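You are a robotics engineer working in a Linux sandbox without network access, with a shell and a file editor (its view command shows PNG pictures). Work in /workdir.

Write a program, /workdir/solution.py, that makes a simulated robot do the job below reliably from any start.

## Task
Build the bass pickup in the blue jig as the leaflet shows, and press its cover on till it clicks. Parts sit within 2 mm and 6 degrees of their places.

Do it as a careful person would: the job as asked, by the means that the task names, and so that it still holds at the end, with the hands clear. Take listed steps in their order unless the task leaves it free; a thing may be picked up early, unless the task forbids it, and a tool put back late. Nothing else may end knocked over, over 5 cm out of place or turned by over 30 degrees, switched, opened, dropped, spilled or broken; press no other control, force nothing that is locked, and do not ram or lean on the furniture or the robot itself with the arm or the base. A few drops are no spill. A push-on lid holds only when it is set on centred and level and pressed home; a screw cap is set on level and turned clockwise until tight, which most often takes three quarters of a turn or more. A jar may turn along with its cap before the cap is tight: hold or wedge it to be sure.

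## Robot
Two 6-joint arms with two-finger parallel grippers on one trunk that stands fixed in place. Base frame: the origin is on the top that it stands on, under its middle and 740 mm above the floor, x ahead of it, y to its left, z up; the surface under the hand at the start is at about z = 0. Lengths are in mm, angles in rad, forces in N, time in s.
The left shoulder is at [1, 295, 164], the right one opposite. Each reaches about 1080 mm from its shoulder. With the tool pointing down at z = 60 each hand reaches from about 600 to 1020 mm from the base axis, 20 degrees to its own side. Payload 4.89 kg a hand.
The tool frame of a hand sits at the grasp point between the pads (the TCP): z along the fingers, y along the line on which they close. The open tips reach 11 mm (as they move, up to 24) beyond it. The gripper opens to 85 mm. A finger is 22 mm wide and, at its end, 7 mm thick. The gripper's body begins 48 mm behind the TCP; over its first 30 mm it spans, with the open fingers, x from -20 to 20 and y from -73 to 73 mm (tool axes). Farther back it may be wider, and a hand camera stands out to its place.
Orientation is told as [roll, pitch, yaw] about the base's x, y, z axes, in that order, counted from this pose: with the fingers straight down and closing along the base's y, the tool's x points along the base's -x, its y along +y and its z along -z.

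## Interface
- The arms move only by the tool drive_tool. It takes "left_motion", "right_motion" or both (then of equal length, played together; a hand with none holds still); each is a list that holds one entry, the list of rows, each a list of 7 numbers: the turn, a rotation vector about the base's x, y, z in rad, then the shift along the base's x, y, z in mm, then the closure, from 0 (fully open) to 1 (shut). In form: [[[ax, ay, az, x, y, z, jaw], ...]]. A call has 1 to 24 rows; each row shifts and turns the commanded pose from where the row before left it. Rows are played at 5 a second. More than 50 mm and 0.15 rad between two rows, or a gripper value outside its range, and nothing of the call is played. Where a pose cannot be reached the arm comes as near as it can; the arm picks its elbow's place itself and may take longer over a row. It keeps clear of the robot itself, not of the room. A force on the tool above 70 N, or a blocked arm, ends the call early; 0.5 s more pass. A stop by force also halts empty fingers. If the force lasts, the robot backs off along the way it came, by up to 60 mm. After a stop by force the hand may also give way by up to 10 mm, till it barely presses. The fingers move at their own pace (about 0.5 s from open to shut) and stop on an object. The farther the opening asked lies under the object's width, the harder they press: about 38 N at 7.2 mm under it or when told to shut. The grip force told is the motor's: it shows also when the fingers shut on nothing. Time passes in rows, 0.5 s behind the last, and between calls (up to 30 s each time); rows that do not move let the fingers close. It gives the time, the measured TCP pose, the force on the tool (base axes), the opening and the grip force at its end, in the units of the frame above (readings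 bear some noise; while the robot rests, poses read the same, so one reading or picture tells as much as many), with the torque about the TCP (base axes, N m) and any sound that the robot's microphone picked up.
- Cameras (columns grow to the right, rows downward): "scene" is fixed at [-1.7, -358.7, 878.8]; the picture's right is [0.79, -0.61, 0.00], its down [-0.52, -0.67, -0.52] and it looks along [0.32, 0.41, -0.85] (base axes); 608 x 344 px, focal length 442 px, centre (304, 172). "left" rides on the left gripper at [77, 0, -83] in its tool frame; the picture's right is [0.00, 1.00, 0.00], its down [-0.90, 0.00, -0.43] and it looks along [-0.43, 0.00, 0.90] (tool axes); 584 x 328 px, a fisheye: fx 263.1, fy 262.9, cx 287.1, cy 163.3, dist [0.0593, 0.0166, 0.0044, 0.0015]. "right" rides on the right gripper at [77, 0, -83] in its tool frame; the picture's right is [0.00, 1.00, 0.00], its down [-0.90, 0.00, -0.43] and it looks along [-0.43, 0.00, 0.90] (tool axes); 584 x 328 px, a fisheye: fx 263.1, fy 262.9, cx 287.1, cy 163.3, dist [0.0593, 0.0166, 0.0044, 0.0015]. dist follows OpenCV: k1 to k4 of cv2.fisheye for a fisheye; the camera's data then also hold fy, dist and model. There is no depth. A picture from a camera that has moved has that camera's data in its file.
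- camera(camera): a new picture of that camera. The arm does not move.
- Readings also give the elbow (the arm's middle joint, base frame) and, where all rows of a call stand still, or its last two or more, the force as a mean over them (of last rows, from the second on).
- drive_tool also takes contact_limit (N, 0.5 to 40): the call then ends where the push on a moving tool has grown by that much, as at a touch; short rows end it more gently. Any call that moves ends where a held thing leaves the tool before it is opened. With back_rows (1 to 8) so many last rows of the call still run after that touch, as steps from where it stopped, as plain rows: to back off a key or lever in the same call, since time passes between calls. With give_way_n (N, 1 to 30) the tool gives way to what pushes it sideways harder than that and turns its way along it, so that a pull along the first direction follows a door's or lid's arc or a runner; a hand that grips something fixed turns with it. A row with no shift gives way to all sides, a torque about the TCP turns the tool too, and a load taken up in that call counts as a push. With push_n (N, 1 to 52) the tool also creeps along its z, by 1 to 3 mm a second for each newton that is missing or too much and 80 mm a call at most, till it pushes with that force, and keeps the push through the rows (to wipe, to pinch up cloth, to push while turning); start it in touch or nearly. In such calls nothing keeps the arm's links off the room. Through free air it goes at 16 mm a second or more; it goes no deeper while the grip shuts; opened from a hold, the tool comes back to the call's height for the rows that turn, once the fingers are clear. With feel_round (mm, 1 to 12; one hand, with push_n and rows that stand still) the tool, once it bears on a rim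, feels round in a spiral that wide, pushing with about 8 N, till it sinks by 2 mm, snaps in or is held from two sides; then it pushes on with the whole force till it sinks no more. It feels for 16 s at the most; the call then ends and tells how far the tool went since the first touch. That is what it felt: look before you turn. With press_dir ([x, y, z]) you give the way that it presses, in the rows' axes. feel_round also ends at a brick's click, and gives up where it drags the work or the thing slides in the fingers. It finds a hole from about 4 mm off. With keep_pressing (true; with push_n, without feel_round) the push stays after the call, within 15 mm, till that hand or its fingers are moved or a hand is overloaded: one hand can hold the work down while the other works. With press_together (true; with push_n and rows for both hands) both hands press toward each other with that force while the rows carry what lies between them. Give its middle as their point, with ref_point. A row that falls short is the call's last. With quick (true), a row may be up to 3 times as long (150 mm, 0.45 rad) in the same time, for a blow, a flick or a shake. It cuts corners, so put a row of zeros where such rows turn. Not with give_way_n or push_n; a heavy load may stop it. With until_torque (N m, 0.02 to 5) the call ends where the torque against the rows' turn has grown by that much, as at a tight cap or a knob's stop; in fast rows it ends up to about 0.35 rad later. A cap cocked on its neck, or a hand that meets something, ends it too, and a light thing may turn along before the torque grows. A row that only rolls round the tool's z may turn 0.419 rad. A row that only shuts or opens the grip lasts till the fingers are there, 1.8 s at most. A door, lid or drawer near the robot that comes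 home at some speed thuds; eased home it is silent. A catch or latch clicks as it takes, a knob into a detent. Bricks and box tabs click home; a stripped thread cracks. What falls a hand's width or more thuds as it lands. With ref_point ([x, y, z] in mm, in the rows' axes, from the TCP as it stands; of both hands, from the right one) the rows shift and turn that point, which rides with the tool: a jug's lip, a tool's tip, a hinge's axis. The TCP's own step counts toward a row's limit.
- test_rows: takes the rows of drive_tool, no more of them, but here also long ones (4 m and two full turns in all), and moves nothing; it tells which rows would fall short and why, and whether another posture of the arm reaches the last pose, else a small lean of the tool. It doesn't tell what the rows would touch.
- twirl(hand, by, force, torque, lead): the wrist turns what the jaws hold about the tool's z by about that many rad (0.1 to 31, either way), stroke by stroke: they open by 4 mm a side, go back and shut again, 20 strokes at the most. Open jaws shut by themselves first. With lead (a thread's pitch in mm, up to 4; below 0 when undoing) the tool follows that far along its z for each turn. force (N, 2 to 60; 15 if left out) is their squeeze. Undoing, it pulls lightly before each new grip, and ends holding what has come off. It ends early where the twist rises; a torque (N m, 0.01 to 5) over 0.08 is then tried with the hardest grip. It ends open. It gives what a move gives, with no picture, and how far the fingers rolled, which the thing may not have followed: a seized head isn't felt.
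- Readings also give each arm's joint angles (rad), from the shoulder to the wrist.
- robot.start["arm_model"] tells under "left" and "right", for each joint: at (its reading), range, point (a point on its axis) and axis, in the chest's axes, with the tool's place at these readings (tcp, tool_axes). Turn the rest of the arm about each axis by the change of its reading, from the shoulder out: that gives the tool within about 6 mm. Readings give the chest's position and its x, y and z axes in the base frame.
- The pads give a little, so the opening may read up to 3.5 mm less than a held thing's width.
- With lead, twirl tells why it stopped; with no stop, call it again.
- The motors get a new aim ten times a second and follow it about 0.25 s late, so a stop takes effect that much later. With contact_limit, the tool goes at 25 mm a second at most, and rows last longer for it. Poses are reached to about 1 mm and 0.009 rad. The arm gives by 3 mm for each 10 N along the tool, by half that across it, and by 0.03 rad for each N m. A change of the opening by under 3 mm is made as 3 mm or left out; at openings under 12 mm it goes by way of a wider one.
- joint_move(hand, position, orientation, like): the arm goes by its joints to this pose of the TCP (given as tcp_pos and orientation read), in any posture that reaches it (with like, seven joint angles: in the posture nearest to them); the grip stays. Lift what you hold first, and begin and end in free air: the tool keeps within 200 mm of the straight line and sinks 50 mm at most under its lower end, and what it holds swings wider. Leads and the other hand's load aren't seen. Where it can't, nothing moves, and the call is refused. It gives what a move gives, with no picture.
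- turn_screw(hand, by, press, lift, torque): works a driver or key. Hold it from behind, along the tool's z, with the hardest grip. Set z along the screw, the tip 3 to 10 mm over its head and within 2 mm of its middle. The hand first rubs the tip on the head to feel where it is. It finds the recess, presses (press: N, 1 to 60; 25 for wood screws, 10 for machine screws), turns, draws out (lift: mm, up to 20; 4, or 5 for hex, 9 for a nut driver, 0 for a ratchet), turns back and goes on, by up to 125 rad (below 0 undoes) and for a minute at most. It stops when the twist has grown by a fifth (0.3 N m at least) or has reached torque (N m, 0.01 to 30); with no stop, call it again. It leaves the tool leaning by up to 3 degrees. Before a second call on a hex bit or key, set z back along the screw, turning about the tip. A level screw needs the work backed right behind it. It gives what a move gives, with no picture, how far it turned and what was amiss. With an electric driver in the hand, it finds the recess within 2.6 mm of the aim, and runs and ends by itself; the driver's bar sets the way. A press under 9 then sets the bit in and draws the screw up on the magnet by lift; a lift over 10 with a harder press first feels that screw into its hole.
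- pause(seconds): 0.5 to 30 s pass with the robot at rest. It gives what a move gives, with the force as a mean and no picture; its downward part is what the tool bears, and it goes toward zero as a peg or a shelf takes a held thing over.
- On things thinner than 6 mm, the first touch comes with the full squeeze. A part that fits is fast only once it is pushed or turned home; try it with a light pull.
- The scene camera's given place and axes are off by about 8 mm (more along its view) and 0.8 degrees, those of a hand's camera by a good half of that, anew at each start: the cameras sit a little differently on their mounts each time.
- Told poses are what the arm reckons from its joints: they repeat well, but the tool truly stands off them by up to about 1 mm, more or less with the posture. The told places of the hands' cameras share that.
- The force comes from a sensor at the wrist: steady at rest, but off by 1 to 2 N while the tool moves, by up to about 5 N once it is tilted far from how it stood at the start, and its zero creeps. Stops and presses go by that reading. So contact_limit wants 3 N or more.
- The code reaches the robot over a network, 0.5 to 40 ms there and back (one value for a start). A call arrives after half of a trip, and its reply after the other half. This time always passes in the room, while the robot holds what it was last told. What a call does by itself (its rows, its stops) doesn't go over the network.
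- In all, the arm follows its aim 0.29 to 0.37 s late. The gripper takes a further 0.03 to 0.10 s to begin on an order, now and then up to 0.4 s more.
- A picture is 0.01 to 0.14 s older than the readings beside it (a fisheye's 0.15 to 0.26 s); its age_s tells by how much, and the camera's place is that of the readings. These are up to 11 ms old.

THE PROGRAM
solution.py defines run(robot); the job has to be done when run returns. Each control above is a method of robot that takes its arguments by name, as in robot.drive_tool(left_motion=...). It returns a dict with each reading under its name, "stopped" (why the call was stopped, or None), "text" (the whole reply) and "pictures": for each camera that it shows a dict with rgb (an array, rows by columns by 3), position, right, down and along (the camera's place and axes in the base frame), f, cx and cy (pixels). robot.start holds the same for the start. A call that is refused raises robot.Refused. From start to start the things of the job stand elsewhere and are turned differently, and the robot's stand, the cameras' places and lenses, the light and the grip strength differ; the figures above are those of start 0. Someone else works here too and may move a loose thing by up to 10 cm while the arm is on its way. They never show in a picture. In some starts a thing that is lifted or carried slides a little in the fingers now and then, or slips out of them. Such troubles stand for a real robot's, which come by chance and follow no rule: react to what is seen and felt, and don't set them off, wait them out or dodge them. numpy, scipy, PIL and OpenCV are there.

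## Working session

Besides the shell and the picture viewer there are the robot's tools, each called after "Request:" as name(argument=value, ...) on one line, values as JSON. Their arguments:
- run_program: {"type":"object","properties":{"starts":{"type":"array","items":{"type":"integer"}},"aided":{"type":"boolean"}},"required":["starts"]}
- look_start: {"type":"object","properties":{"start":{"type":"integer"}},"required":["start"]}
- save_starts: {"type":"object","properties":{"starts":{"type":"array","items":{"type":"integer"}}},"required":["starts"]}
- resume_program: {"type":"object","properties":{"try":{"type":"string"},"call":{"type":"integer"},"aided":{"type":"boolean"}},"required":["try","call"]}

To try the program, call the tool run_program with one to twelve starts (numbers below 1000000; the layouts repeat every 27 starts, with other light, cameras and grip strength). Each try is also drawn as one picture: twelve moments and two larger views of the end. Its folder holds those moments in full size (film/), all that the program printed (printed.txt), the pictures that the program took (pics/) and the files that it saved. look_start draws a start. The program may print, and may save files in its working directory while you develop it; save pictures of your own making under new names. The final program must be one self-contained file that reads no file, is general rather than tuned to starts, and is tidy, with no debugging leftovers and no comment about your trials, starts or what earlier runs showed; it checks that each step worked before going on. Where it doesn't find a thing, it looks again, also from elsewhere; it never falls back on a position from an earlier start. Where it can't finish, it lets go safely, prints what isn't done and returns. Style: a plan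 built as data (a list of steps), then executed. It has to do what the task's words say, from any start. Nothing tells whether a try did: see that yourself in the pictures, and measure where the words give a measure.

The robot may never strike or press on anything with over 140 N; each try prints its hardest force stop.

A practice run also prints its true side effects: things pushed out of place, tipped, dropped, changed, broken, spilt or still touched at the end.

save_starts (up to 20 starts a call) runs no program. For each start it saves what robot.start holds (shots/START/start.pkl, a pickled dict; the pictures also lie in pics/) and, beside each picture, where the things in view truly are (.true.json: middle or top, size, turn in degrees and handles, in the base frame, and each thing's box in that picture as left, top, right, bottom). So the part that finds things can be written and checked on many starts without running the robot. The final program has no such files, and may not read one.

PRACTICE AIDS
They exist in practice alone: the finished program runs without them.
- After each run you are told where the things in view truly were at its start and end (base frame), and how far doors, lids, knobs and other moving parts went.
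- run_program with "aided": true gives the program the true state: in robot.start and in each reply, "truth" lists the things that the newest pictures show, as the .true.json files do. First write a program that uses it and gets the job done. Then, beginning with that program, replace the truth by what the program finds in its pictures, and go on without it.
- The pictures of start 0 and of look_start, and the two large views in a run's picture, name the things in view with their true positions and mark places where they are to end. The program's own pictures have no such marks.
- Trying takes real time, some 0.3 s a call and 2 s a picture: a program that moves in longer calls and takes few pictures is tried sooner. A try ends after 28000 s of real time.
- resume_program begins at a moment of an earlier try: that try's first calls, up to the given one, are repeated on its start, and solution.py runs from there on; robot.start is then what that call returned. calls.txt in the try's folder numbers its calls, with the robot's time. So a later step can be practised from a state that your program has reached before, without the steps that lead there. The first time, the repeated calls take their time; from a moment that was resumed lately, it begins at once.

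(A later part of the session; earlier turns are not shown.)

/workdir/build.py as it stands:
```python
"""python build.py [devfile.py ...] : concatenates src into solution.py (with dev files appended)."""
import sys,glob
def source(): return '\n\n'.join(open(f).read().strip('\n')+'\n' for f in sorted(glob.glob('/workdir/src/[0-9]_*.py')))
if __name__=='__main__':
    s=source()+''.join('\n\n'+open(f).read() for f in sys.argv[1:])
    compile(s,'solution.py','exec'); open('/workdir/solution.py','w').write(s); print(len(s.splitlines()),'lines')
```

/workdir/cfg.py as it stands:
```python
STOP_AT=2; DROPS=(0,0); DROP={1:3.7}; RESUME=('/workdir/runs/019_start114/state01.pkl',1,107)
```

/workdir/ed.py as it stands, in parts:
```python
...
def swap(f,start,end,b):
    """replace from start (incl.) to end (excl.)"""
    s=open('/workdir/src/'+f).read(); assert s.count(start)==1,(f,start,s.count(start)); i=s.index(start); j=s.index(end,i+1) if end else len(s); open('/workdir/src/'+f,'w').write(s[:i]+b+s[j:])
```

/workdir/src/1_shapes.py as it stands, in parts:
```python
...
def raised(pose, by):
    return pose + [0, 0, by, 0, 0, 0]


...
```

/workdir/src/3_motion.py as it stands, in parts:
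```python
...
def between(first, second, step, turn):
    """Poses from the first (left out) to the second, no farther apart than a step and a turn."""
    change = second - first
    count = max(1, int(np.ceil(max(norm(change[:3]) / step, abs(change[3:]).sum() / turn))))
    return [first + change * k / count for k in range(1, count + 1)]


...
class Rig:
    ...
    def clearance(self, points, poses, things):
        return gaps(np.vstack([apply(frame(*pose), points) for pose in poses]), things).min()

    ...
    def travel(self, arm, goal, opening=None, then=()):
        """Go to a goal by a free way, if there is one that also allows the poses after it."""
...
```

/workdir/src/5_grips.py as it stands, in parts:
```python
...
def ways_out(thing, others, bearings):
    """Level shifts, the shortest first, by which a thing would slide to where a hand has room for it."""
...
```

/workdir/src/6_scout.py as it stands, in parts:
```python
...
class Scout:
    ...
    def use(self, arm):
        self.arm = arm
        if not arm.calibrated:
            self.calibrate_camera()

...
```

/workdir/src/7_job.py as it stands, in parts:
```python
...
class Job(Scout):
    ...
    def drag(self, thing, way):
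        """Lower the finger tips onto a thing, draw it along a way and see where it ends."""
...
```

```bash
cd /workdir && cat src/7_job.py src/8_plan.py
```

```text
# ---------------------------------------------------------------- handling the parts

LONGEST_DROP = 7.6      # a part is let go no higher over its seat than this
SNAP_FORCE = 36.0
ATTEMPTS = 14
TOPPLING = 0.95         # let go at this roll, a flat part falls onto its underside
# Parts whose bevels let the hand feel them in, if they are held up this high over their seats.
FELT_IN = {POLE: 8.0, COVER: 5.2}
TAMP_OPENINGS = {SPACER: 10.0, COVER: 38.0}
# How far a part may be from where it is thought to be, along and about its own axes.
IN_THE_HAND = (1.0, 0.4, 0.5, 0.005, 0.008, 0.006)
POLE_IN_HAND = (2.0, 0.25, 0.4, 0.005, 0.03, 1e-4)
SLID_IN_HAND = (3.0, 0.3, 2.0, 0.005, 0.08, 0.005)
# How far the grip on a part that was put down may stray from the one intended.
STRAYS = np.vstack([sign * np.diag([15, 15, 0, 0, 0, 0.15])[[0, 1, 5]] for sign in SIDES])
# Where to try, along and across the seat, as long as a flat part bears on a rim.
TRIES = [(0, 0), (0, 0), (0.8, 0), (-0.8, 0), (0, 0.7), (0, -0.7), (1.6, 0), (-1.6, 0)]


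class Job(Scout):
    """Moves the parts into the jig."""

    def __init__(self, robot):
        super().__init__(robot)
        self.failed = []        # the hand's frames in grasps that came to nothing
        self.part = None        # the part at work, until it is known to rest somewhere

    # ------------------------------------------------ taking

    def go_to_grasp(self, thing):
        """Bring a hand over a thing for the best grasp in reach. Tells that grasp, or None."""
        rig = self.rig
        grasps = roomy_grasps(thing, rig.obstacles(thing))
        for arm in rig.arms.values():
            choices = [(grasp.cost + 0.3 * abs(pose[5] - arm.aim[5]) + 15 * self.failures(grasp), grasp, pose)
                       for grasp in grasps for pose in rig.windings(arm, grasp.hand)]
            for _, grasp, pose in sorted(choices, key=lambda choice: choice[0]):
                if rig.reaches(arm, pose) and rig.reaches(arm, backed(pose, HOVER)):
                    self.use(arm)
                    if rig.travel(arm, backed(pose, HOVER), grasp.opening, then=[pose, raised(pose, 40)]):
                        return grasp
        return None

    def drag_free(self, shape):
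        """Slide a thing round which the fingers have no room to a freer place, pressing on its top."""
        rig, points = self.rig, hand_skin(0.0)
        bearings = [yaw_of(thing.frame) + k * np.pi / 4 for thing in (rig.bench, self.built["jig"]) for k in range(8)]
        for thing, arm in itertools.product(self.stock(shape), rig.arms.values()):
            others = rig.obstacles(thing)
            poses = [pose for hand in touches(thing) for pose in rig.windings(arm, hand) if rig.reaches(arm, pose)]
            for way in itertools.islice(ways_out(thing, others, bearings), 12) if poses else ():
                for pose in poses:
                    goal = pose + np.r_[way, 0, 0, 0]
                    if rig.clearance(points, [pose, *between(pose, goal, 8, 1)], others) > 1.5:
                        self.use(arm)
                        if rig.travel(arm, raised(pose, 30), 0.0, then=[pose, goal]):
                            return self.drag(thing, way)

    def drag(self, thing, way):
        """Lower the finger tips onto a thing, draw it along a way and see where it ends."""
        rig, arm = self.rig, self.arm
        rig.creep(arm, raised(arm.aim, -22), step=5)
        if not rig.creep(arm, raised(arm.aim, -12), force=5, step=1):
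            rig.drive(arm, raised(arm.aim, -1.8))
            rig.creep(arm, arm.aim + np.r_[way, 0, 0, 0], force=15, step=4)
        rig.drive(arm, raised(arm.aim, 8), raised(arm.aim, 40), step=8)
        self.relocate(thing, thing.position + way)

    def failures(self, grasp):
        """How often a grasp much like this one has failed."""
        changes = [step_between(grasp.hand, hand @ turn) for hand in self.failed for turn in HALF_TURNS]
        return sum(norm(change[:3]) < 5 and norm(change[3:]) < 0.15 for change in changes)

    def feel_top(self, thing, pose):
        """Touch a thing's top with the shut finger tips. Tells by how much it lies nearer to the hand
        than the pictures showed."""
        rig, arm = self.rig, self.arm
        top = backed(pose, thing.shape.face[0, 2] + tip_reach(0) - spot(inv(thing.frame), pose[:3])[2])
        rig.drive(arm, backed(top, 12), opening=0, settle=2)
        rig.creep(arm, backed(top, 3), force=5, step=3)
        touched = not rig.creep(arm, backed(top, -2.5), force=3, step=0.4)
        nearer = spot(inv(frame(*top)), rig.pose(arm)[:3])[2]
        rig.drive(arm, backed(top, 12), step=5)
        return nearer if touched and abs(nearer) < 2.5 else 0.0

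    def take(self, thing, grasp):
        """Look once more, go down to a thing, grip it and lift it."""
        rig, arm, before, name = self.rig, self.arm, thing.frame, thing.shape.name
        self.failed.append(grasp.hand)
        if not self.confirm(thing):
            raise Trouble(f"the {name} is no longer where it was")
        change = frame(*(thing.position - before[:3, 3])) if thing.shape is POLE else thing.frame @ inv(before)
        pose = pose_of(change @ grasp.hand @ frame(y=-arm.middle), arm.aim[5])
        if thing.shape is MAGNET:
            nearer = self.feel_top(thing, pose)
            pose, thing.frame = backed(pose, nearer), thing.frame @ frame(z=nearer)
            rig.set_opening(arm, grasp.opening)
        else:
            rig.drive(arm, backed(pose, 25))
        if rig.creep(arm, backed(pose, 7), force=5, step=5):
            rig.creep(arm, pose)
        if norm(rig.pose(arm)[:3] - pose[:3]) > 2.2:
            rig.drive(arm, backed(arm.aim, 25), step=8)
            raise Trouble(f"the hand met something before it got to the {name}")
        rig.set_opening(arm, grasp.width - 8)
        if not grasp.width - 4 < rig.width(arm) < grasp.width + 1.5:
            rig.set_opening(arm, grasp.opening)
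            raise Trouble(f"the fingers missed the {name}")
        self.hold(thing, grasp.width)
        self.failed.pop()
        rig.drive(arm, raised(arm.aim, 8), step=3)
        rig.drive(arm, raised(arm.aim, 32), step=12)

    def hold(self, thing, width):
        """Note that the hand holds a thing: the pads bring it to their middle and square to them."""
        arm = self.arm
        grip = inv(frame(*self.rig.pose(arm))) @ thing.frame
        if thing.shape is POLE or abs(grip[2, 1]) < 0.7:
            pitch = np.arctan2(grip[0, 2], grip[2, 2]) if thing.shape is POLE else np.arctan2(-grip[2, 0], grip[0, 0])
            turn = {"roll": np.pi / 2} if width == POLE_LONG else {"pitch": wrap(pitch, np.pi)}
            grip, thing.shape = frame(grip[0, 3], arm.middle, grip[2, 3], **turn), thing.shape.kind
        arm.held, arm.span, thing.views = thing, width, []
        arm.grip = arm.taken = grip

    def release(self):
        rig, arm = self.rig, self.arm
        pressing = max(rig.force(arm)[2] - 1, 0)
        if pressing > 2:
            rig.drive(arm, raised(arm.aim, pressing / 3.3), step=1.5)
        arm.held = None
        rig.drive(arm, arm.aim, opening=arm.span + 8, settle=1)
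        rig.drive(arm, backed(arm.aim, 12), step=4)
        rig.drive(arm, raised(arm.aim, 18))

    def way_to_rest(self):
        """How to put the held thing on the bench: a pole piece upright if the grip allows, a part
        that is held on its side so that it topples onto its underside. Tells the frames of the thing
        and of the hand, and of the hand as it will take the thing again."""
        arm, shape = self.arm, self.arm.held.shape
        if shape is not POLE:
            roll = 0 if shape is shape.kind else np.sign(arm.grip[2, 1]) * TOPPLING
            rest = frame(z=width_of(shape) / 2 * abs(np.sin(roll)), roll=roll)
            return rest, rest @ inv(arm.grip), frame(z=shape.face[0, 2] + 16)
        (x, _, z), axis = arm.grip[:3, 3], arm.grip[:3, 2]
        if arm.span != POLE_LONG and foot_room(x, z + POLE_REACH, np.arctan2(axis[0], axis[2])) > 1.5:
            standing = frame(z=POLE_LONG / 2)
            return standing, standing @ inv(arm.grip), frame(z=POLE_LONG - 5 + POLE_REACH)
        lying = frame(z=POLE_RADIUS, yaw=np.pi / 2 * (arm.span == POLE_LONG))
        low = -z + POLE_LONG / 2 * abs(axis[2]) + POLE_RADIUS * norm(axis[:2])
        return (lying @ frame(pitch=np.pi / 2), frame(x=-x, z=max(low, POLE_REACH)),
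                lying @ frame(pitch=STEEPEST) @ frame(x=-5, z=POLE_REACH + 3))

    def set_down(self):
        """Put what the hand holds on a free place of the bench, where it is easy to take again."""
        rig, arm, thing = self.rig, self.arm, self.arm.held
        rest, hand, again = self.way_to_rest()
        others = [other for other in rig.obstacles() if other.shape is not BENCH_TOP]
        outline, points = apply(rest, skin(thing.shape.boxes, 10)), hand_skin(arm.span + 12)
        spots = apply(rig.bench.frame, [(x, y, 0) for x in range(-200, 120, 25) for y in range(-210, 211, 30)])
        places = [frame(x, y, yaw=yaw_of(rig.bench.frame) + turn * np.pi / 4)
                  for x, y, _ in spots[gaps(spots, others, 40.0) > 24] for turn in range(8)]
        choices = [(norm(pose[:2] - arm.aim[:2]) + norm(place[:3, 3] - rig.bench.position) + 30 * abs(pose[5] - arm.aim[5]),
                    pose, place) for place in places for pose in rig.windings(arm, place @ hand)]
        for _, pose, place in sorted(choices, key=lambda choice: choice[0]):
            next_grip = pose_of(place @ again, pose[5])
            poses = [pose, raised(pose, 48), backed(next_grip, HOVER), next_grip]
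            if (gaps(apply(place, outline), others).min() > 18 and rig.clearance(points, poses, others) > 6
                    and all(rig.reaches(arm, each + stray) for each in poses[2:] for stray in STRAYS)
                    and rig.travel(arm, raised(pose, 48), then=poses)):
                rig.creep(arm, raised(pose, 6), step=6)
                rig.creep(arm, raised(pose, -4), force=3, step=0.7)
                thing.frame = frame(*(rig.pose(arm) - pose)[:2]) @ place @ rest
                return self.release()
        rig.creep(arm, raised(arm.aim, -arm.aim[2]), force=3, step=3)
        self.release()

    # ------------------------------------------------ placing

    def seat_of(self, step):
        return self.built[step.host].frame @ frame(*step.offset)

    def seat_poses(self, step):
        """The poses in which the hand would hold its part in its seat, the nearest first."""
        arm, seat = self.arm, self.seat_of(step)
        poses = [pose for turn in HALF_TURNS for pose in self.rig.windings(arm, seat @ turn @ inv(arm.grip))]
        return sorted(poses, key=lambda pose: abs(pose[5] - arm.aim[5]))

    def lowest(self, pose):
        """How near to such a pose the hand may go before a finger would touch what is built."""
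        points = swept_tips(self.arm.span, self.arm.span + 8)
        return next(height for height in np.arange(0, 99, 0.5)
                    if self.rig.clearance(points, [raised(pose, height)], self.built.values()) > 0.7)

    def headroom(self, step):
        """How high over its seat a part passes everything that is built."""
        top = max(thing.position[2] + thing.shape.high[2] for thing in self.built.values())
        return top - self.seat_of(step)[2, 3] - step.shape.low[2]

    def hovers(self, step, seated):
        """Where to stop and look before going down to a pose. A pole piece stops over the jig's bare
        margin, against whose blue its outline shows; a part that would hide the jig stops beside it."""
        jig, seat = self.built["jig"].frame, self.seat_of(step)[:3, 3]
        ahead, side = np.sign([frame(*seated)[:3, 0] @ jig[:3, 0], spot(inv(jig), seat)[1]])
        if step.shape is POLE:
            stops = [spot(jig, (-45 * ahead, 41 * side, 0))]
        elif step.shape in (PLATE, COVER):
            stops = sorted(apply(jig, [(0, 84 * side, 0) for side in SIDES]), key=lambda stop: norm(stop - self.arm.aim[:3]))
        else:
            stops = []
        return [seated + np.r_[(stop - seat)[:2], self.headroom(step) + 22, 0, 0, 0] for stop in (*stops, seat)]

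    def go_over_seat(self, step):
        """Carry the part to the jig. Tells whether the grip on it allows to seat it."""
        rig, arm = self.rig, self.arm
        points, others = hand_skin(arm.span + 8), rig.obstacles(*self.built.values())
        poses = [pose for pose in self.seat_poses(step) if rig.reaches(arm, pose) and self.lowest(pose) < LONGEST_DROP
                 and rig.clearance(points, [pose, raised(pose, 30)], others) > 2]
        return any(rig.travel(arm, hover, then=[raised(pose, 20), pose]) for pose in poses for hover in self.hovers(step, pose))

    def gauge_pole(self):
        """Fit the outline of the pole piece in the hand to a new picture, which is returned."""
        arm, view = self.arm, self.look()
        outline = Thing(POLE_OUTLINE, view.hand @ arm.grip)
        shifts = np.arange(-4, 4.1, 0.25)
        frames = np.array([view.hand @ frame(x=x) @ arm.grip for x in shifts])
        merits = support(outline, frames, [view], [], 0.7) * np.exp(-0.5 * (shifts / 5) ** 2)
        outline.frame = frames[merits.argmax()]
        fit([outline], [view], POLE_IN_HAND, reaches=(1.5, 1.25, 1.25))
        arm.held.frame, arm.grip = outline.frame, inv(view.hand) @ outline.frame
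        return view

    def watch_grip(self):
        """Fit the flat part in the hand to a new picture, which is returned. If it seems to have slid,
        it is sought anew with the help of a second picture that has another background."""
        arm, view = self.arm, self.look()
        held = arm.held
        held.frame = view.hand @ arm.grip
        fit([held], [view], IN_THE_HAND, expected=view.hand @ arm.taken)
        arm.grip = inv(view.hand) @ held.frame
        if agreement([held], [view]) > 0.62:
            arm.middle += 0.3 * (arm.grip[1, 3] - arm.middle)
            return view
        self.rig.drive(arm, raised(arm.aim, 18), arm.aim + [9, 9, 18, 0, 0, 0], settle=2)
        earlier, view = copy.copy(view), self.look()
        earlier.told, earlier.fingers = view.told, view.fingers
        held.frame = view.hand @ arm.grip
        slid = Thing(held.shape, held.frame)
        home_in(slid, [earlier, view], SLID_IN_HAND, rounds=5)
        fit([slid], [earlier, view], SLID_IN_HAND, expected=held.frame)
        self.slide = (agreement([held], [earlier, view]), agreement([slid], [earlier, view]), inv(view.hand) @ slid.frame)
        if agreement([slid], [earlier, view]) > agreement([held], [earlier, view]) + 0.15:
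            held.frame = slid.frame
            arm.grip = arm.taken = inv(view.hand) @ slid.frame
        return view

    def sight(self, step, view, play=0.4):
        """Fit the jig and the host of a step's part to a picture. Tells whether the jig is still there."""
        if not self.refit(view, play):
            return False
        if play and step.host != "jig":
            fit([self.built[step.host]], [view], 0.75 * play * IN_ITS_PLAY, self.screens())
        return True

    def insert(self, step, aside):
        """Lower the part into its seat as far as the fingers may go. Tells whether it went in."""
        rig, arm = self.rig, self.arm
        seated = self.seat_poses(step)[0]
        seated[:3] += self.seat_of(step)[:3, :2] @ aside
        lowest = max(self.lowest(seated) - 1, -1.0)
        above = raised(seated, max(arm.aim[2] - seated[2], step.entry + 4))
        rig.creep(arm, above, raised(seated, step.entry + 4), force=10, step=2, settle=0)
        if rig.creep(arm, raised(seated, step.entry + 2.5), step=0.5):
            rig.creep(arm, raised(seated, step.entry - 2), force=5, step=0.4)
        for force in (5, 8, 11):
            height = rig.pose(arm)[2] - seated[2]
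            if height < max(lowest, 0) + 1.5:
                break
            if force == 8 and height > FELT_IN.get(step.shape, np.inf):
                rig.drive(arm, arm.aim, settle=2, push_n=7, feel_round=3.5, press_dir=[0, 0, -1])
            rig.creep(arm, np.r_[arm.aim[:2], seated[2] + lowest, arm.aim[3:]], force=force, step=1)
        return rig.pose(arm)[2] < seated[2] + min(max(step.entry - 1.3, lowest + 0.5), LONGEST_DROP)

    def snap(self):
        """Press the cover down till it clicks."""
        self.rig.creep(self.arm, raised(self.arm.aim, -16), force=SNAP_FORCE)

    def tamp(self, step):
        """Press a part home with the finger tips, rubbing it round if it stands a little proud of its
        seat. Tells whether it ends at the right height."""
        rig, arm, shape = self.rig, self.arm, step.shape
        opening = TAMP_OPENINGS.get(shape, 0.0)
        hand = self.seat_of(step) @ frame(z=shape.face[0, 2] + tip_reach(opening))
        flush = min((pose for turn in HALF_TURNS for pose in rig.windings(arm, hand @ turn)),
                    key=lambda pose: abs(pose[5] - arm.aim[5]))
        rig.drive(arm, raised(flush, max(arm.aim[2] - flush[2], 24)), opening=opening, settle=2)
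        rig.creep(arm, raised(flush, 10), force=5, step=5)
        self.felt = []
        for radius in (0, 1.5, 3):
            if radius:
                circle = np.c_[ring(0, 0, 0, radius, 12)[:, :3], np.zeros((12, 3))]
                rig.drive(arm, *(arm.aim + circle), arm.aim, step=0.7, push_n=4)
            rig.creep(arm, np.r_[arm.aim[:2], flush[2] - 4, arm.aim[3:]], force=10, step=1.5)
            if shape is COVER and rig.pose(arm)[2] < flush[2] + 4:
                self.snap()
            proud = rig.pose(arm)[2] - flush[2]
            self.felt.append(proud)
            if not 1.6 < proud < 12:
                break
        rig.drive(arm, raised(arm.aim, 8), raised(arm.aim, 26), step=9)
        return abs(proud) < 1.6

    def looks_seated(self, step, thing):
        """Whether a new picture shows a part down in its seat."""
        self.rig.drive(self.arm, raised(self.arm.aim, 20), opening=JAW_SPAN, settle=2)
        view, others = self.look(), self.screens(thing)
        thing.frame = self.seat_of(step)
        self.refit(view, 1.0)
        seat = thing.frame = self.seat_of(step)
        if thing.shape is POLE:
            heights = np.arange(-2, 12, 0.5)
            merits = pole_merit(np.array([seat @ frame(z=z) for z in heights]), [view], [], 0.7)
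            self.note = (merits.max(), heights[merits.argmax()])
            return merits.max() > 0.1 and heights[merits.argmax()] < 1.8
        if thing.shape is not MAGNET:
            fit([thing], [view], IN_ITS_PLAY, others)
        self.note = agreement([thing], [view], others, 1.75)
        return self.note > 0.4 and (thing.shape is not MAGNET or has_its_colour(thing, [view], others))

    def check_seat(self, step, thing):
        """Whether a part that has been let go sits right, to the eye and to the touch."""
        if step.shape is POLE or (step.shape is COVER and self.rig.clicked):
            return self.looks_seated(step, thing) or self.tamp(step)
        return self.tamp(step) and self.looks_seated(step, thing)

    def place(self, step):
        """Seat the part that hangs over the jig, and let it go."""
        rig, arm, is_pole = self.rig, self.arm, step.shape is POLE
        watch = self.gauge_pole if is_pole else self.watch_grip
        if not self.sight(step, watch()):
            self.follow_jig()
            if not (self.go_over_seat(step) and self.sight(step, watch())):
                raise Trouble("the jig has been moved out of reach")
        rig.drive(arm, raised(self.seat_poses(step)[0], self.headroom(step) + 14), step=15)
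        for aside in TRIES[:1] if is_pole else TRIES:
            rig.creep(arm, raised(self.seat_poses(step)[0], step.entry + 6), force=6, step=5, settle=2)
            self.sight(step, self.look() if is_pole else watch(), 0 if step.shape is COVER else 0.4)
            if self.insert(step, aside):
                rig.clicked = False
                if step.shape is COVER:
                    self.snap()
                return self.release()
        raise Trouble(f"the {step.shape.name} did not go in")

    # ------------------------------------------------ one step of the plan

    def fetch(self, step):
        """Bring a hand over a part for a step: first one that lies on the jig, else the handiest.
        Tells the part and the grasp."""
        def trouble(thing):
            on_jig = gaps(thing.position[None], [self.built["jig"]])[0] < 30 and thing.position[2] > 20
            return norm(thing.position - self.seat_of(step)[:3, 3]) + 500 * tilt_of(thing.frame) - 2000 * on_jig

        for remedy in (None, self.review, self.drag_free, self.drag_free):
            if remedy:
                remedy(step.shape)
            for thing in sorted(self.stock(step.shape), key=trouble):
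                grasp = self.go_to_grasp(thing)
                if grasp:
                    return thing, grasp
        raise Stuck(f"there is no {step.shape.name} that a hand can take")

    def attempt(self, step):
        """Take a part and seat it, or put it down for a better grip. Tells whether it is seated."""
        thing, grasp = self.fetch(step)
        self.part = thing
        self.take(thing, grasp)
        if not (grasp.direct and self.go_over_seat(step)):
            self.set_down()
            self.part = None
            if tilt_of(thing.frame) > 0.05 and not (thing.shape is POLE and self.inspect(thing)):
                self.relocate(thing, thing.position)
            return False
        self.place(step)
        if not self.check_seat(step, thing):
            raise Trouble(f"the {step.shape.name} is not in its seat")
        return True

    def recover(self, step):
        """After a mishap, put the part down or find where it is. Tells whether that is in its seat."""
        rig, arm, thing = self.rig, self.arm, self.part
        point = thing.position
        rig.drive(arm, raised(arm.aim, 25), step=10)
        if arm.held:
            self.set_down()
            self.part = None
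            return False
        if norm(point[:2] - self.seat_of(step)[:2, 3]) < 20 and self.tamp(step):
            if self.looks_seated(step, thing) or step.shape is POLE:
                return True
        self.part = None
        self.mishaps.append(point)
        self.relocate(thing, point)
        return False

    def build(self, step):
        """Fetch a part, put it in its seat and check it there; after a mishap, try again."""
        for _ in range(ATTEMPTS):
            try:
                if (self.part and self.recover(step)) or self.attempt(step):
                    self.built[step.name], self.part = self.part, None
                    return
            except Trouble as trouble:
                print(f"{step.name}: {trouble}")
        raise Stuck(f"the {step.name} could not be fitted")

    def withdraw(self):
        """Put down whatever is still held and take the hand clear of the work."""
        rig, arm = self.rig, self.arm
        if arm.held:
            with contextlib.suppress(Trouble):
                rig.drive(arm, raised(arm.aim, 25), step=10)
                self.set_down()
        with contextlib.suppress(Trouble):
            rig.park(arm)
# ---------------------------------------------------------------- the plan

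# A part's seat lies at an offset from its host; `entry` tells how far over it the two first meet.
Step = namedtuple("Step", "name shape host offset entry")
ROWS = {"far": ROW_Y, "near": -ROW_Y}
COIL_FOOT = PLATE_THICK + SPACER_THICK

PLAN = [
    Step("baseplate", PLATE, "jig", (0, 0, PLATE_SEAT), 6.0),
    *[Step(f"{row} spacer", SPACER, "baseplate", (0, y, PLATE_THICK), PIN_TOP - PLATE_THICK) for row, y in ROWS.items()],
    *[Step(f"{row} magnet", MAGNET, f"{row} spacer", (0, 0, 0), SPACER_THICK) for row in ROWS],
    *[Step(f"{row} coil", COIL, "baseplate", (0, y, COIL_FOOT), PIN_TOP - COIL_FOOT) for row, y in ROWS.items()],
    *[Step(f"{row} pole piece {k + 1}", POLE, f"{row} coil", (x, 0, POLE_LONG / 2), COIL_THICK + 1)
      for row in ROWS for k, x in enumerate(POLE_XS)],
    Step("cover", COVER, "baseplate", (0, 0, PLATE_THICK), 6.8),
]


def run(robot):
    job = Job(robot)
    try:
        job.survey()
        for step in PLAN:
            job.build(step)
    except (Trouble, Stuck, robot.Refused) as reason:
        print(f"Stopped: {reason}")
    finally:
        undone = [step.name for step in PLAN if step.name not in job.built]
        print("Not done: " + ", ".join(undone) if undone else "The pickup is built and its cover is on.")
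        job.withdraw()
```

```bash
cd /workdir && cat dev.py; cat summ.py; cat t51.py
```

```text
# ---- development hooks
import pickle, time, io, os, glob, traceback, base64, zlib
np.set_printoptions(suppress=True,precision=2,linewidth=200)
ARMED=[]; STEP=[0]; LOGF=open('log.txt','w'); NCALL=[0]; VLOG=[]; TRUTH=[None]; LASTPIC=[None]
def say(*a): print(*a,file=LOGF,flush=True)
SHAPES={s.name:s for s in (JIG,PLATE,SPACER,MAGNET,COIL,COVER,POLE,TRAYS,FURNITURE,LEAFLET,BENCH_TOP,TRUNK,ARM_FOOT)}
class Spy:
    def __init__(s,r): s.r=r; s.start=r.start; s.Refused=r.Refused
    def __getattr__(s,n):
        def f(**k):
            let_go=False
            if n=='drive_tool' and ARMED and ARMED[0].arm.held:
                key=ARMED[0].arm.name+'_motion'; rows=[list(r) for r in k[key][0]]
                if ARMED[1]<0.2*len(rows)+0.3 and 'push_n' not in k:
                    r=min(int(ARMED[1]/0.2),len(rows)-1); jaw=rows[0][6]; rows=rows[:r+3]
                    for row in rows[r:]: row[6]=max(jaw-18/85,0)
                    k={key:[rows]}; let_go=True; say(' DROP at row',r); ARMED.clear()
                else: ARMED[1]-=0.2*len(rows)+0.5
            elif n=='drive_tool': ARMED.clear()
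            NCALL[0]+=1; rep=getattr(s.r,n)(**k)
            if let_go:
                NCALL[0]+=1; rep=dict(s.r.drive_tool(**{key:[[[0,0,0,0,0,0,jaw]]]})); rep['stopped']='it left the tool (practice)'
            if n=='camera': LASTPIC[0]=rep['pictures'][k['camera']]
            if rep.get('truth'): TRUTH[0]=rep['truth']
            if n=='drive_tool':
                h='left' if 'left_motion' in k else 'right'; rows=np.array(k[h+'_motion'][0]); o=' '.join(f'{a[:2]}={b}' for a,b in k.items() if 'motion' not in a)
                extra=[l for l in rep['text'].splitlines() if not l.startswith(('time','left_','right_','chest','stopped in','right joints','left joints'))]
                say(f'   #{NCALL[0]} {h[0]} n{len(rows)} d',rows[:,3:6].sum(0),o or '','->',np.array(rep[h+'_tcp_pos']),(np.array(rep[h+'_orientation'])*1000).round().astype(int),'F',np.array(rep[h+'_contact_force']),'w',rep[h+'_width'],('STOP' if "row's line" in rep['stopped'] else rep['stopped']) if rep['stopped'] else '',extra or '')
            if n=='test_rows' and 'short' in rep['text']: say('   test:',rep['text'][:200])
            return rep
        return f
class Pk(pickle.Pickler):
    def persistent_id(s,o):
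        if isinstance(o,Shape) and SHAPES.get(o.name) is o: return 'S'+o.name
        if isinstance(o,Spy): return 'robot'
        if isinstance(o,type) and o.__name__ in('Job','Scout','Rig','Arm','Thing','Shape','View'): return 'C'+o.__name__
def save_state(job,name):
    views=job.views; rd=job.rig.reading; job.rig.reading={k:v for k,v in rd.items() if k!='pictures'}
    job.views=[]
    for v in views:
        w=copy.copy(v); w.rgb=cv2.imencode('.jpg',v.rgb.astype(np.uint8),[1,97])[1]; w.edge_maps={}; w.__dict__.pop('cloth',0); job.views.append(w)
    try:
        def flat(o): return o
        with open(name,'wb') as f: DevPk(f).dump(job)
    finally: job.views=views; job.rig.reading=rd
def _make(name,d):
    o=object.__new__(globals()[name]); return o
class DevPk(Pk):
    def reducer_override(s,o):
        if type(o).__name__ in('Job','Scout','Rig','Arm','Thing','Shape','View') and not isinstance(o,type):
            return (object.__new__,(type(o),),o.__dict__)
        return NotImplemented
def load_state(data,robot):
    class U(pickle.Unpickler):
        def persistent_load(s,p): return robot if p=='robot' else SHAPES[p[1:]] if p[0]=='S' else globals()[p[1:]]
    job=U(io.BytesIO(data)).load()
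    for v in job.views: v.rgb=cv2.imdecode(v.rgb,1).astype(np.float32)
    return job
def draw(view,things,name,scale=2):
    im=cv2.resize(view.rgb.clip(0,255).astype(np.uint8),None,fx=scale,fy=scale,interpolation=cv2.INTER_CUBIC)
    for t in things:
        if len(t.shape.edges):
            e,pl=visible_edges(t,view,things)
            if len(e):
                for p in view.project(apply(pl,e[:,:3])): cv2.circle(im,tuple(int(x) for x in np.round((p+.5)*scale-.5)),0,(255,0,255) if t.shape is not POLE else (0,255,0),-1)
    cv2.imwrite(name,im[...,::-1],[1,90])
def wrap_method(cls,name,after):
    old=getattr(cls,name)
    def f(self,*a,**k):
        r=old(self,*a,**k); after(self,r,*a); return r
    setattr(cls,name,f)
def P(f): 
    p=np.r_[f[:3,3],np.degrees(Rotation.from_matrix(f[:3,:3]).as_euler('xyz'))] if abs(f[2,0])<.99 else np.r_[f[:3,3],np.degrees(attitude_of(f))]
    return p
def snap(job,tag):
    v=job.views[-1]; draw(v,job.screens(),f'o{NCALL[0]:03d}_{tag}.jpg')
    VLOG.append(dict(pic={**LASTPIC[0],'rgb':cv2.imencode('.jpg',np.asarray(LASTPIC[0]['rgb'],np.uint8),[1,97])[1]},call=NCALL[0],tag=tag,opening=job.rig.width(job.arm),arm=job.arm.name,mount=job.arm.mount,grip=job.arm.grip,things=[(t.shape.name,t.frame,t is job.arm.held,t in job.built.values()) for t in job.rig.loose if t.shape.name!='cloth']))
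def a_sight(job,r,step,*a):
    v=job.views[-1]; o=job.screens(); snap(job,'sight')
    say(f' sight #{NCALL[0]} grip',P(job.arm.grip),'ag',round(agreement([job.arm.held],[v],o),2),'jig',P(job.built['jig'].frame),round(agreement(list(job.built.values()),[v],o),2),'off seat',P(inv(job.seat_of(step))@job.arm.held.frame))
wrap_method(Job,'sight',a_sight)
def a_look(job,r): job.views=[r]
wrap_method(Scout,'look',a_look)
wrap_method(Job,'feel_top',lambda job,r,*a: say(' feel_top',round(r,2)))
def a_confirm(job,r,thing):
    snap(job,'confirm'); say(f' confirm #{NCALL[0]}',thing.shape.name,r,P(thing.frame),round(agreement([thing],job.views[-1:],job.screens(thing)),2))
wrap_method(Job,'confirm',a_confirm)
def a_check(job,r,step,thing):
    snap(job,'seat'); say(f' seat #{NCALL[0]}',r,P(inv(job.seat_of(step))@thing.frame),np.round(job.note,2))
wrap_method(Job,'looks_seated',a_check)
wrap_method(Job,'tamp',lambda job,r,step: say(' tamp',r,np.array(job.felt)))
def a_watch(job,r):
    if getattr(job,'slide',None): say(' slide?',np.round(job.slide[:2],2),P(job.slide[2]),'taken',P(job.arm.taken)); job.slide=None
wrap_method(Job,'watch_grip',a_watch)
def a_insert(job,r,step,aside):
    s=job.seat_poses(step)[0]; e=job.rig.pose(job.arm)-s
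    say(' insert',r,aside,'err',job.seat_of(step)[:3,:3].T@e[:3],np.degrees(e[3:]),'lowest',job.lowest(s))
wrap_method(Job,'insert',a_insert)
wrap_method(Job,'go_to_grasp',lambda job,r,thing,*a: say(' grasp',job.arm.name,'at',P(thing.frame),*(('cost',round(r.cost,1),P(r.hand),r.width,r.opening,r.direct) if r else ('NONE',))))
wrap_method(Job,'inspect',lambda job,r,pole,*a: say(' inspect',r,P(pole.frame)))
wrap_method(Job,'search',lambda job,r,shape,point: say(' search',shape.name,point,'missing',job.missing(shape),[P(t.frame) for t in job.stock(shape)][-1:]))
wrap_method(Job,'set_down',lambda job,r: say(' set_down',P(frame(*job.arm.aim))))
def a_survey(job,r):
    say('mount',P(job.arm.mount))
    for t in job.rig.loose: say('  ',t.shape.name,P(t.frame))
wrap_method(Job,'survey',a_survey)
_print=print
def print(*a,**k):
    if 'file' not in k: _print('!!',*a,file=LOGF,flush=True)
    _print(*a,**k)
_build=Job.build
def build(job,step):
    k=PLAN.index(step)
    STEP[0]=k
    if k>=STOP_AT: raise SystemExit
    if SAVE: save_state(job,f'state{k:02d}.pkl')
    say(f'== {k} {step.name} after call {NCALL[0]} t={job.rig.reading["time"]} cpu={time.process_time():.0f}')
    return _build(job,step)
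Job.build=build
STOP_AT=99; SAVE=True; RESUME=None; ASIDE={}; DROP={}
wrap_method(Job,'gauge_pole',lambda job,r: say(' gauge shift',P(job.arm.grip)-P(job.arm.taken)))
_insert=Job.insert
def insert(job,step,aside):
    k=PLAN.index(step)
    if k in ASIDE: aside=ASIDE.pop(k); say(' INJECT aside',aside)
    return _insert(job,step,aside)
Job.insert=insert
def a_hold(job,r,*a):
    if STEP[0] in DROP: ARMED[:]=[job,DROP.pop(STEP[0])]
wrap_method(Job,'hold',a_hold)
wrap_method(Job,'review',lambda job,r,shape: say(' review',shape.name,'missing',job.missing(shape),'poles missing',job.missing(POLE)))
def a_seek(job,r,shape,*a):
    if shape is not POLE and job.stock(shape) and a[0]:
        t=job.stock(shape)[-1]; say(' seek',shape.name,'missing',job.missing(shape),'tumbled' if t.shape is not shape else '',P(t.frame),round(agreement([t],views_of(t,a[0]),job.screens(t)),2))
wrap_method(Job,'seek',a_seek)
wrap_method(Job,'drag',lambda job,r,thing,way: say(' drag from',P(thing.frame),'by',way))
DROPS=(0,0)
_run=run
def run(robot):
    spy=Spy(robot)
    rnd=np.random.default_rng(int(abs(np.sum(robot.start['right_tcp_pos'])*10+np.sum(robot.start['left_tcp_pos'])*70)))
    for k in [*rnd.choice([0,1,2,3,4,5,6,17],DROPS[0],replace=False),*rnd.choice(np.arange(7,17),DROPS[1],replace=False)]: DROP[int(k)]=round(rnd.uniform(1,6),1)
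    say('DROP',DROP)
    try:
        if RESUME:
            path,k,NCALL[0]=RESUME; job=load_state(open(path,'rb').read(),spy)
            job.rig.reading={**job.rig.reading,**{a:b for a,b in robot.start.items() if a!='pictures'}}
            job.__dict__.setdefault('failed',[]); job.__dict__.setdefault('mishaps',[]); job.part=None; job.rig.clicked=False
            for step in PLAN[k:]: job.build(step)
            job.withdraw()
        else: _run(spy)
    except SystemExit: pass
    except Exception: say(traceback.format_exc()); _print(traceback.format_exc()[-150:])
    import resource; say('END calls',NCALL[0],'cpu',round(time.process_time()),'MB',resource.getrusage(0).ru_maxrss//1024)
    pickle.dump(VLOG,open('vlog.pkl','wb'))
import sys,re,glob
for d in sorted(glob.glob(sys.argv[1]+'*'),key=lambda d:int(d.split('start')[-1])):
    L=open(d+'/log.txt').read().splitlines(); out=[]; step=None; n=0; notes=[]
    for l in L:
        if l.startswith('=='): step=int(l.split()[1])
        elif l.startswith(' insert False'): notes.append(f'{step}x')
        elif l.startswith(' tamp') and (len(l.split('[')[1].strip(' ]').split())>1 or 'False' in l): notes.append(f'{step}tamp'+l[l.index('['):])
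        elif l.startswith(' slide?'): notes.append(f'{step}slide'+l[8:l.index(']')+1])
        elif l.startswith(' seat') and 'False' in l: notes.append(f'{step}look?')
        elif l.startswith(' gauge') and abs(float(l.split('[')[1].split()[0]))>1: notes.append(f'{step}g'+l.split('[')[1].split()[0])
        elif 'fe=3.5' in l: notes.append(f'{step}feel')
        elif l.startswith(' DROP'): notes.append(f'{step}DROP')
        elif l.startswith((' seek',' review',' drag')): notes.append('\n      '+l)
        elif l.startswith(' INJECT'): notes.append(f'{step}INJ')
        elif l.startswith(' set_down'): notes.append(f'{step}sd')
        elif l.startswith(' grasp left'): notes.append(f'{step}L')
        elif l.startswith(' search'): notes.append(f'{step}search(m{l.split("missing")[1].split()[0]})')
        elif l.startswith('!!'): notes.append(f'\n      [{l[3:]}]')
        elif 'heard' in l: notes.append(f'{step}:'+re.search(r"heard: ([^']*)",l)[1])
        elif 'stopped' in l and 'left the tool' not in l: notes.append(f'{step}STOPPED')
        elif re.match(r'\S*(Error|Trouble|Refused)',l): notes.append('\n    FAIL '+l[:200])
    print(d.split('/')[-1],'last step',step,L[-1][:40],'|',' '.join(notes))
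"""dry run of all steps with a fake robot, vision stubbed"""
from rep import *
R=Run(sys.argv[1]); job=R.state(0); st=pickle.load(open('shots/0/start.pkl','rb'))
class F2(Fake):
    n=0
    def drive_tool(s,**k):
        r=Fake.drive_tool(s,**k); s.n+=1; n=job.arm.name
        w=getattr(job,'want',0)
        if k.get(n+'_motion') and abs(r[n+'_width']-(w-8))<0.01: r[n+'_width']=s.rd[n+'_width']=w
        if 'contact_limit' in k: pass
        return r
fk=F2(st); fk.rd.update(job.rig.reading); job.rig.robot=fk
job.confirm=lambda t:True; job.refit=lambda v,p:True; job.look=lambda:None; job.sight=lambda *a:True
job.watch_grip=job.gauge_pole=lambda:None; job.inspect=lambda *a:True
def check(step,thing): thing.frame=job.seat_of(step); return True
job.check_seat=check
for a in job.rig.arms.values(): a.calibrated=True
take=job.take
def t(thing,grasp): job.want=grasp.width; print('   ',job.arm.name,P(thing.frame),'hand',P(inv(thing.frame)@grasp.hand),grasp.width,grasp.opening,round(grasp.cost,1),grasp.direct); take(thing,grasp)
job.take=t
sd=job.set_down
def s(): sd(); print('    set down')
job.set_down=s
for step in PLAN:
    t0=time.time(); job.build(step); print(step.name,fk.n,round(time.time()-t0,1))
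```

```bash
cd /workdir && cat > e13.py <<'EOF'
from ed import *
swap('src/7_job.py',"            for way in itertools.islice(ways_out(thing, others, bearings), 12) if poses else ():","    def drag(self, thing, way):",
'''            ways = itertools.islice(ways_out(thing, others, bearings), 12 if poses else 0)
            drags = ((way, pose, pose + np.r_[way, 0, 0, 0]) for way in ways for pose in poses)
            free = (drag for drag in drags if rig.clearance(points, [drag[1], *between(*drag[1:], 8, 1)], others) > 1.5)
            for way, pose, goal in itertools.islice(free, 8):
                self.use(arm)
                if rig.travel(arm, raised(pose, 30), 0.0, then=[pose, goal]):
                    return self.drag(thing, way)

''')
EOF
cat ed.py; python e13.py && sed -n '/def drag_free/,/def failures/p' src/7_job.py
```

```text
def sub(f,a,b):
    s=open('/workdir/src/'+f).read(); assert s.count(a)==1,(f,s.count(a),a); open('/workdir/src/'+f,'w').write(s.replace(a,b))
def swap(f,start,end,b):
    """replace from start (incl.) to end (excl.)"""
    s=open('/workdir/src/'+f).read(); assert s.count(start)==1,(f,start,s.count(start)); i=s.index(start); j=s.index(end,i+1) if end else len(s); open('/workdir/src/'+f,'w').write(s[:i]+b+s[j:])Traceback (most recent call last):
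  File "/workdir/e13.py", line 2, in <module>
    swap('src/7_job.py',"            for way in itertools.islice(ways_out(thing, others, bearings), 12) if poses else ():","    def drag(self, thing, way):",
    ~~~~^^^^^^^^^^^^^^^^^^^^^^^^^^^^^^^^^^^^^^^^^^^^^^^^^^^^^^^^^^^^^^^^^^^^^^^^^^^^^^^^^^^^^^^^^^^^^^^^^^^^^^^^^^^^^^^^^^^^^^^^^^^^^^^^^^^^^^^^^^^^^^^^^^^^^
    '''            ways = itertools.islice(ways_out(thing, others, bearings), 12 if poses else 0)
    ^^^^^^^^^^^^^^^^^^^^^^^^^^^^^^^^^^^^^^^^^^^^^^^^^^^^^^^^^^^^^^^^^^^^^^^^^^^^^^^^^^^^^^^^^^^^^
    ...<6 lines>...
    
    
    ''')
    ^^^^
  File "/workdir/ed.py", line 5, in swap
    s=open('/workdir/src/'+f).read(); assert s.count(start)==1,(f,start,s.count(start)); i=s.index(start); j=s.index(end,i+1) if end else len(s); open('/workdir/src/'+f,'w').write(s[:i]+b+s[j:])
      ~~~~^^^^^^^^^^^^^^^^^^^
FileNotFoundError: [Errno 2] No such file or directory: '/workdir/src/src/7_job.py'
```

```bash
cd /workdir && sed -i "s#'src/7_job.py'#'7_job.py'#" e13.py && python e13.py && sed -n '/def drag_free/,/def failures/p' src/7_job.py && echo "STOP_AT=99; DROPS=(1,1)" > cfg.py && python build.py dev.py cfg.py && (time python t51.py 017_start101 2>&1 | tail -15)
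```

```text
    def drag_free(self, shape):
        """Slide a thing round which the fingers have no room to a freer place, pressing on its top."""
        rig, points = self.rig, hand_skin(0.0)
        bearings = [yaw_of(thing.frame) + k * np.pi / 4 for thing in (rig.bench, self.built["jig"]) for k in range(8)]
        for thing, arm in itertools.product(self.stock(shape), rig.arms.values()):
            others = rig.obstacles(thing)
            poses = [pose for hand in touches(thing) for pose in rig.windings(arm, hand) if rig.reaches(arm, pose)]
            ways = itertools.islice(ways_out(thing, others, bearings), 12 if poses else 0)
            drags = ((way, pose, pose + np.r_[way, 0, 0, 0]) for way in ways for pose in poses)
            free = (drag for drag in drags if rig.clearance(points, [drag[1], *between(*drag[1:], 8, 1)], others) > 1.5)
            for way, pose, goal in itertools.islice(free, 8):
                self.use(arm)
                if rig.travel(arm, raised(pose, 30), 0.0, then=[pose, goal]):
                    return self.drag(thing, way)

    def drag(self, thing, way):
        """Lower the finger tips onto a thing, draw it along a way and see where it ends."""
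        rig, arm = self.rig, self.arm
        rig.creep(arm, raised(arm.aim, -22), step=5)
        if not rig.creep(arm, raised(arm.aim, -12), force=5, step=1):
            rig.drive(arm, raised(arm.aim, -1.8))
            rig.creep(arm, arm.aim + np.r_[way, 0, 0, 0], force=15, step=4)
        rig.drive(arm, raised(arm.aim, 8), raised(arm.aim, 40), step=8)
        self.relocate(thing, thing.position + way)

    def failures(self, grasp):
2253 lines
far pole piece 5 214 0.7
    right [ 384.29 -213.23    9.5     0.      0.      0.  ] hand [ 0.   0.  28.9  0.   0.  90. ] 9.5 20.5 1.1 True
near pole piece 1 231 1.1
    right [ 234.11 -223.41    9.5     0.      0.      0.  ] hand [ 0.    5.74 28.32  0.   11.46 90.  ] 9.5 20.5 2.8 True
near pole piece 2 248 0.6
    right [ 194.94 -224.91    9.5     0.      0.      0.  ] hand [ 4.06  4.06 28.32  0.   11.46 45.  ] 9.5 20.5 2.8 True
near pole piece 3 265 0.6
    right [ 240.79 -255.56    9.5     0.      0.      0.  ] hand [ 4.06  4.06 28.32  0.   11.46 45.  ] 9.5 20.5 2.8 True
near pole piece 4 282 0.5
    right [ 123.29 -225.56    9.5     0.      0.      0.  ] hand [ 8.12  8.12 23.77 -0.   25.78 45.  ] 9.5 20.5 12.1 False
    set down
    right [ 190.1  -124.9     9.5     0.      0.     45.08] hand [ 0.    0.   28.9   0.    0.   -0.08] 9.5 20.5 0.9 True
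near pole piece 5 312 0.9
    right [ 467.84 -119.67    7.97   -0.01    0.39   89.88] hand [-0.   -0.   30.55 -0.    0.   -0.  ] 56.6 63.1 3.4 True
cover 330 0.2
real	0m9.291s
user	0m9.254s
sys	0m0.076s
```

```bash
cd /workdir && cat t49.py; cat rep.py; ls runs | tail -30; nproc
```

```text
from rep import *
# replay the whole survey (finding only) on recorded tours
for d in ['016_start%d'%k for k in (58,64,68,74,75,77,78)]+['014_start%d'%k for k in (1,7,12,19)]:
    R=Run(d); old=R.state(0); t=time.time()
    first=int([l for l in open(R.d+'/log.txt') if l.startswith('== 0')][0].split('after call')[1].split()[0])
    V=[R.V(c) for c in R.cams if c<=first]; views=V[7:19]
    s=object.__new__(Scout); s.rig=R.rig; s.rig.set_bench(old.rig.bench.frame); s.arm=s.rig.arms['right']; s.mishaps=[]
    s.built={'jig':Thing(JIG,old.built['jig'].frame)}; s.rig.loose=[s.built['jig']]
    cl=find_cloth(views,s.rig.bench); oc=[x for x in old.rig.loose if x.shape.name=='cloth']
    out=''
    for shape in (COVER,PLATE,SPACER,COIL,MAGNET):
        s.take_stock(shape,views,None)
        for th in s.stock(shape):
            o=[x for x in old.rig.loose if x.shape is shape]
            e=min((th.position-x.position for x in o),key=norm) if o else th.position
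            out+=f' {shape.name[:4]}{np.round(e,1) if norm(e)>0.8 else "."}'
        out+=' MISSING '*s.missing(shape)
    print(d,out,'cloth',[np.r_[c.shape.low,c.shape.high].round() for c in cl+oc],round(time.time()-t))
"""replay helpers"""
from offrun import *
import os,warnings
warnings.filterwarnings('ignore')
SHAPES={s.name:s for s in (JIG,PLATE,SPACER,MAGNET,COIL,COVER,POLE,TRAYS,FURNITURE,LEAFLET,BENCH_TOP,TRUNK,ARM_FOOT)}
class Run:
    def __init__(s,d):
        s.d=d if '/' in d else 'runs/'+d
        s.cams=[int(l.split()[0]) for l in open(s.d+'/calls.txt') if 'camera' in l]
        s.fs=[x for x in sorted(glob.glob(s.d+'/pics/*.png'),key=lambda f:int(f.split('/')[-1].split('_')[0])) if '/000_' not in x]
        s.rig=Rig(Fake(pickle.load(open('shots/0/start.pkl','rb'))))
        for n,a in s.rig.arms.items():
            if os.path.exists(f'{s.d}/pics/000_{n}.png'): a.tint=tint_of(load_pic(f'{s.d}/pics/000_{n}.png'))
        s.L=pickle.load(open(s.d+'/vlog.pkl','rb')) if os.path.exists(s.d+'/vlog.pkl') else []
        for e in s.L: s.rig.arms[e['arm']].mount=e['mount']
    def state(s,k):
        class U(pickle.Unpickler):
            def persistent_load(u,p): return None if p=='robot' else SHAPES[p[1:]] if p[0]=='S' else globals()[p[1:]]
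        job=U(open(f'{s.d}/state{k:02d}.pkl','rb')).load()
        for v in job.views: v.rgb=cv2.imdecode(v.rgb,1).astype(np.float32)
        for n,a in job.rig.arms.items():
            if a.calibrated: s.rig.arms[n].mount=a.mount
        return job
    def V(s,c,opening=85):
        f=s.fs[s.cams.index(c)]; return View(load_pic(f),s.rig.arms[f[:-4].split('_')[-1]],opening)
    def E(s,c):
        e=[e for e in s.L if e['call']==c][-1]; v,T=view_of(s.d,e,s.rig); return e,v,T
012_start19
012_start7
013_start0
014_start1
014_start12
014_start19
014_start7
015_start7
016_start56
016_start57
016_start58
016_start62
016_start64
016_start65
016_start68
016_start72
016_start74
016_start75
016_start77
016_start78
017_start101
017_start91
018_start101
018_start105
018_start91
018_start99
019_start113
019_start114
020_start114
021_start114
2
```

```bash
cd /workdir && echo "STOP_AT=99; DROPS=(0,0)" > cfg.py && python build.py dev.py cfg.py
```

```text
2253 lines
```

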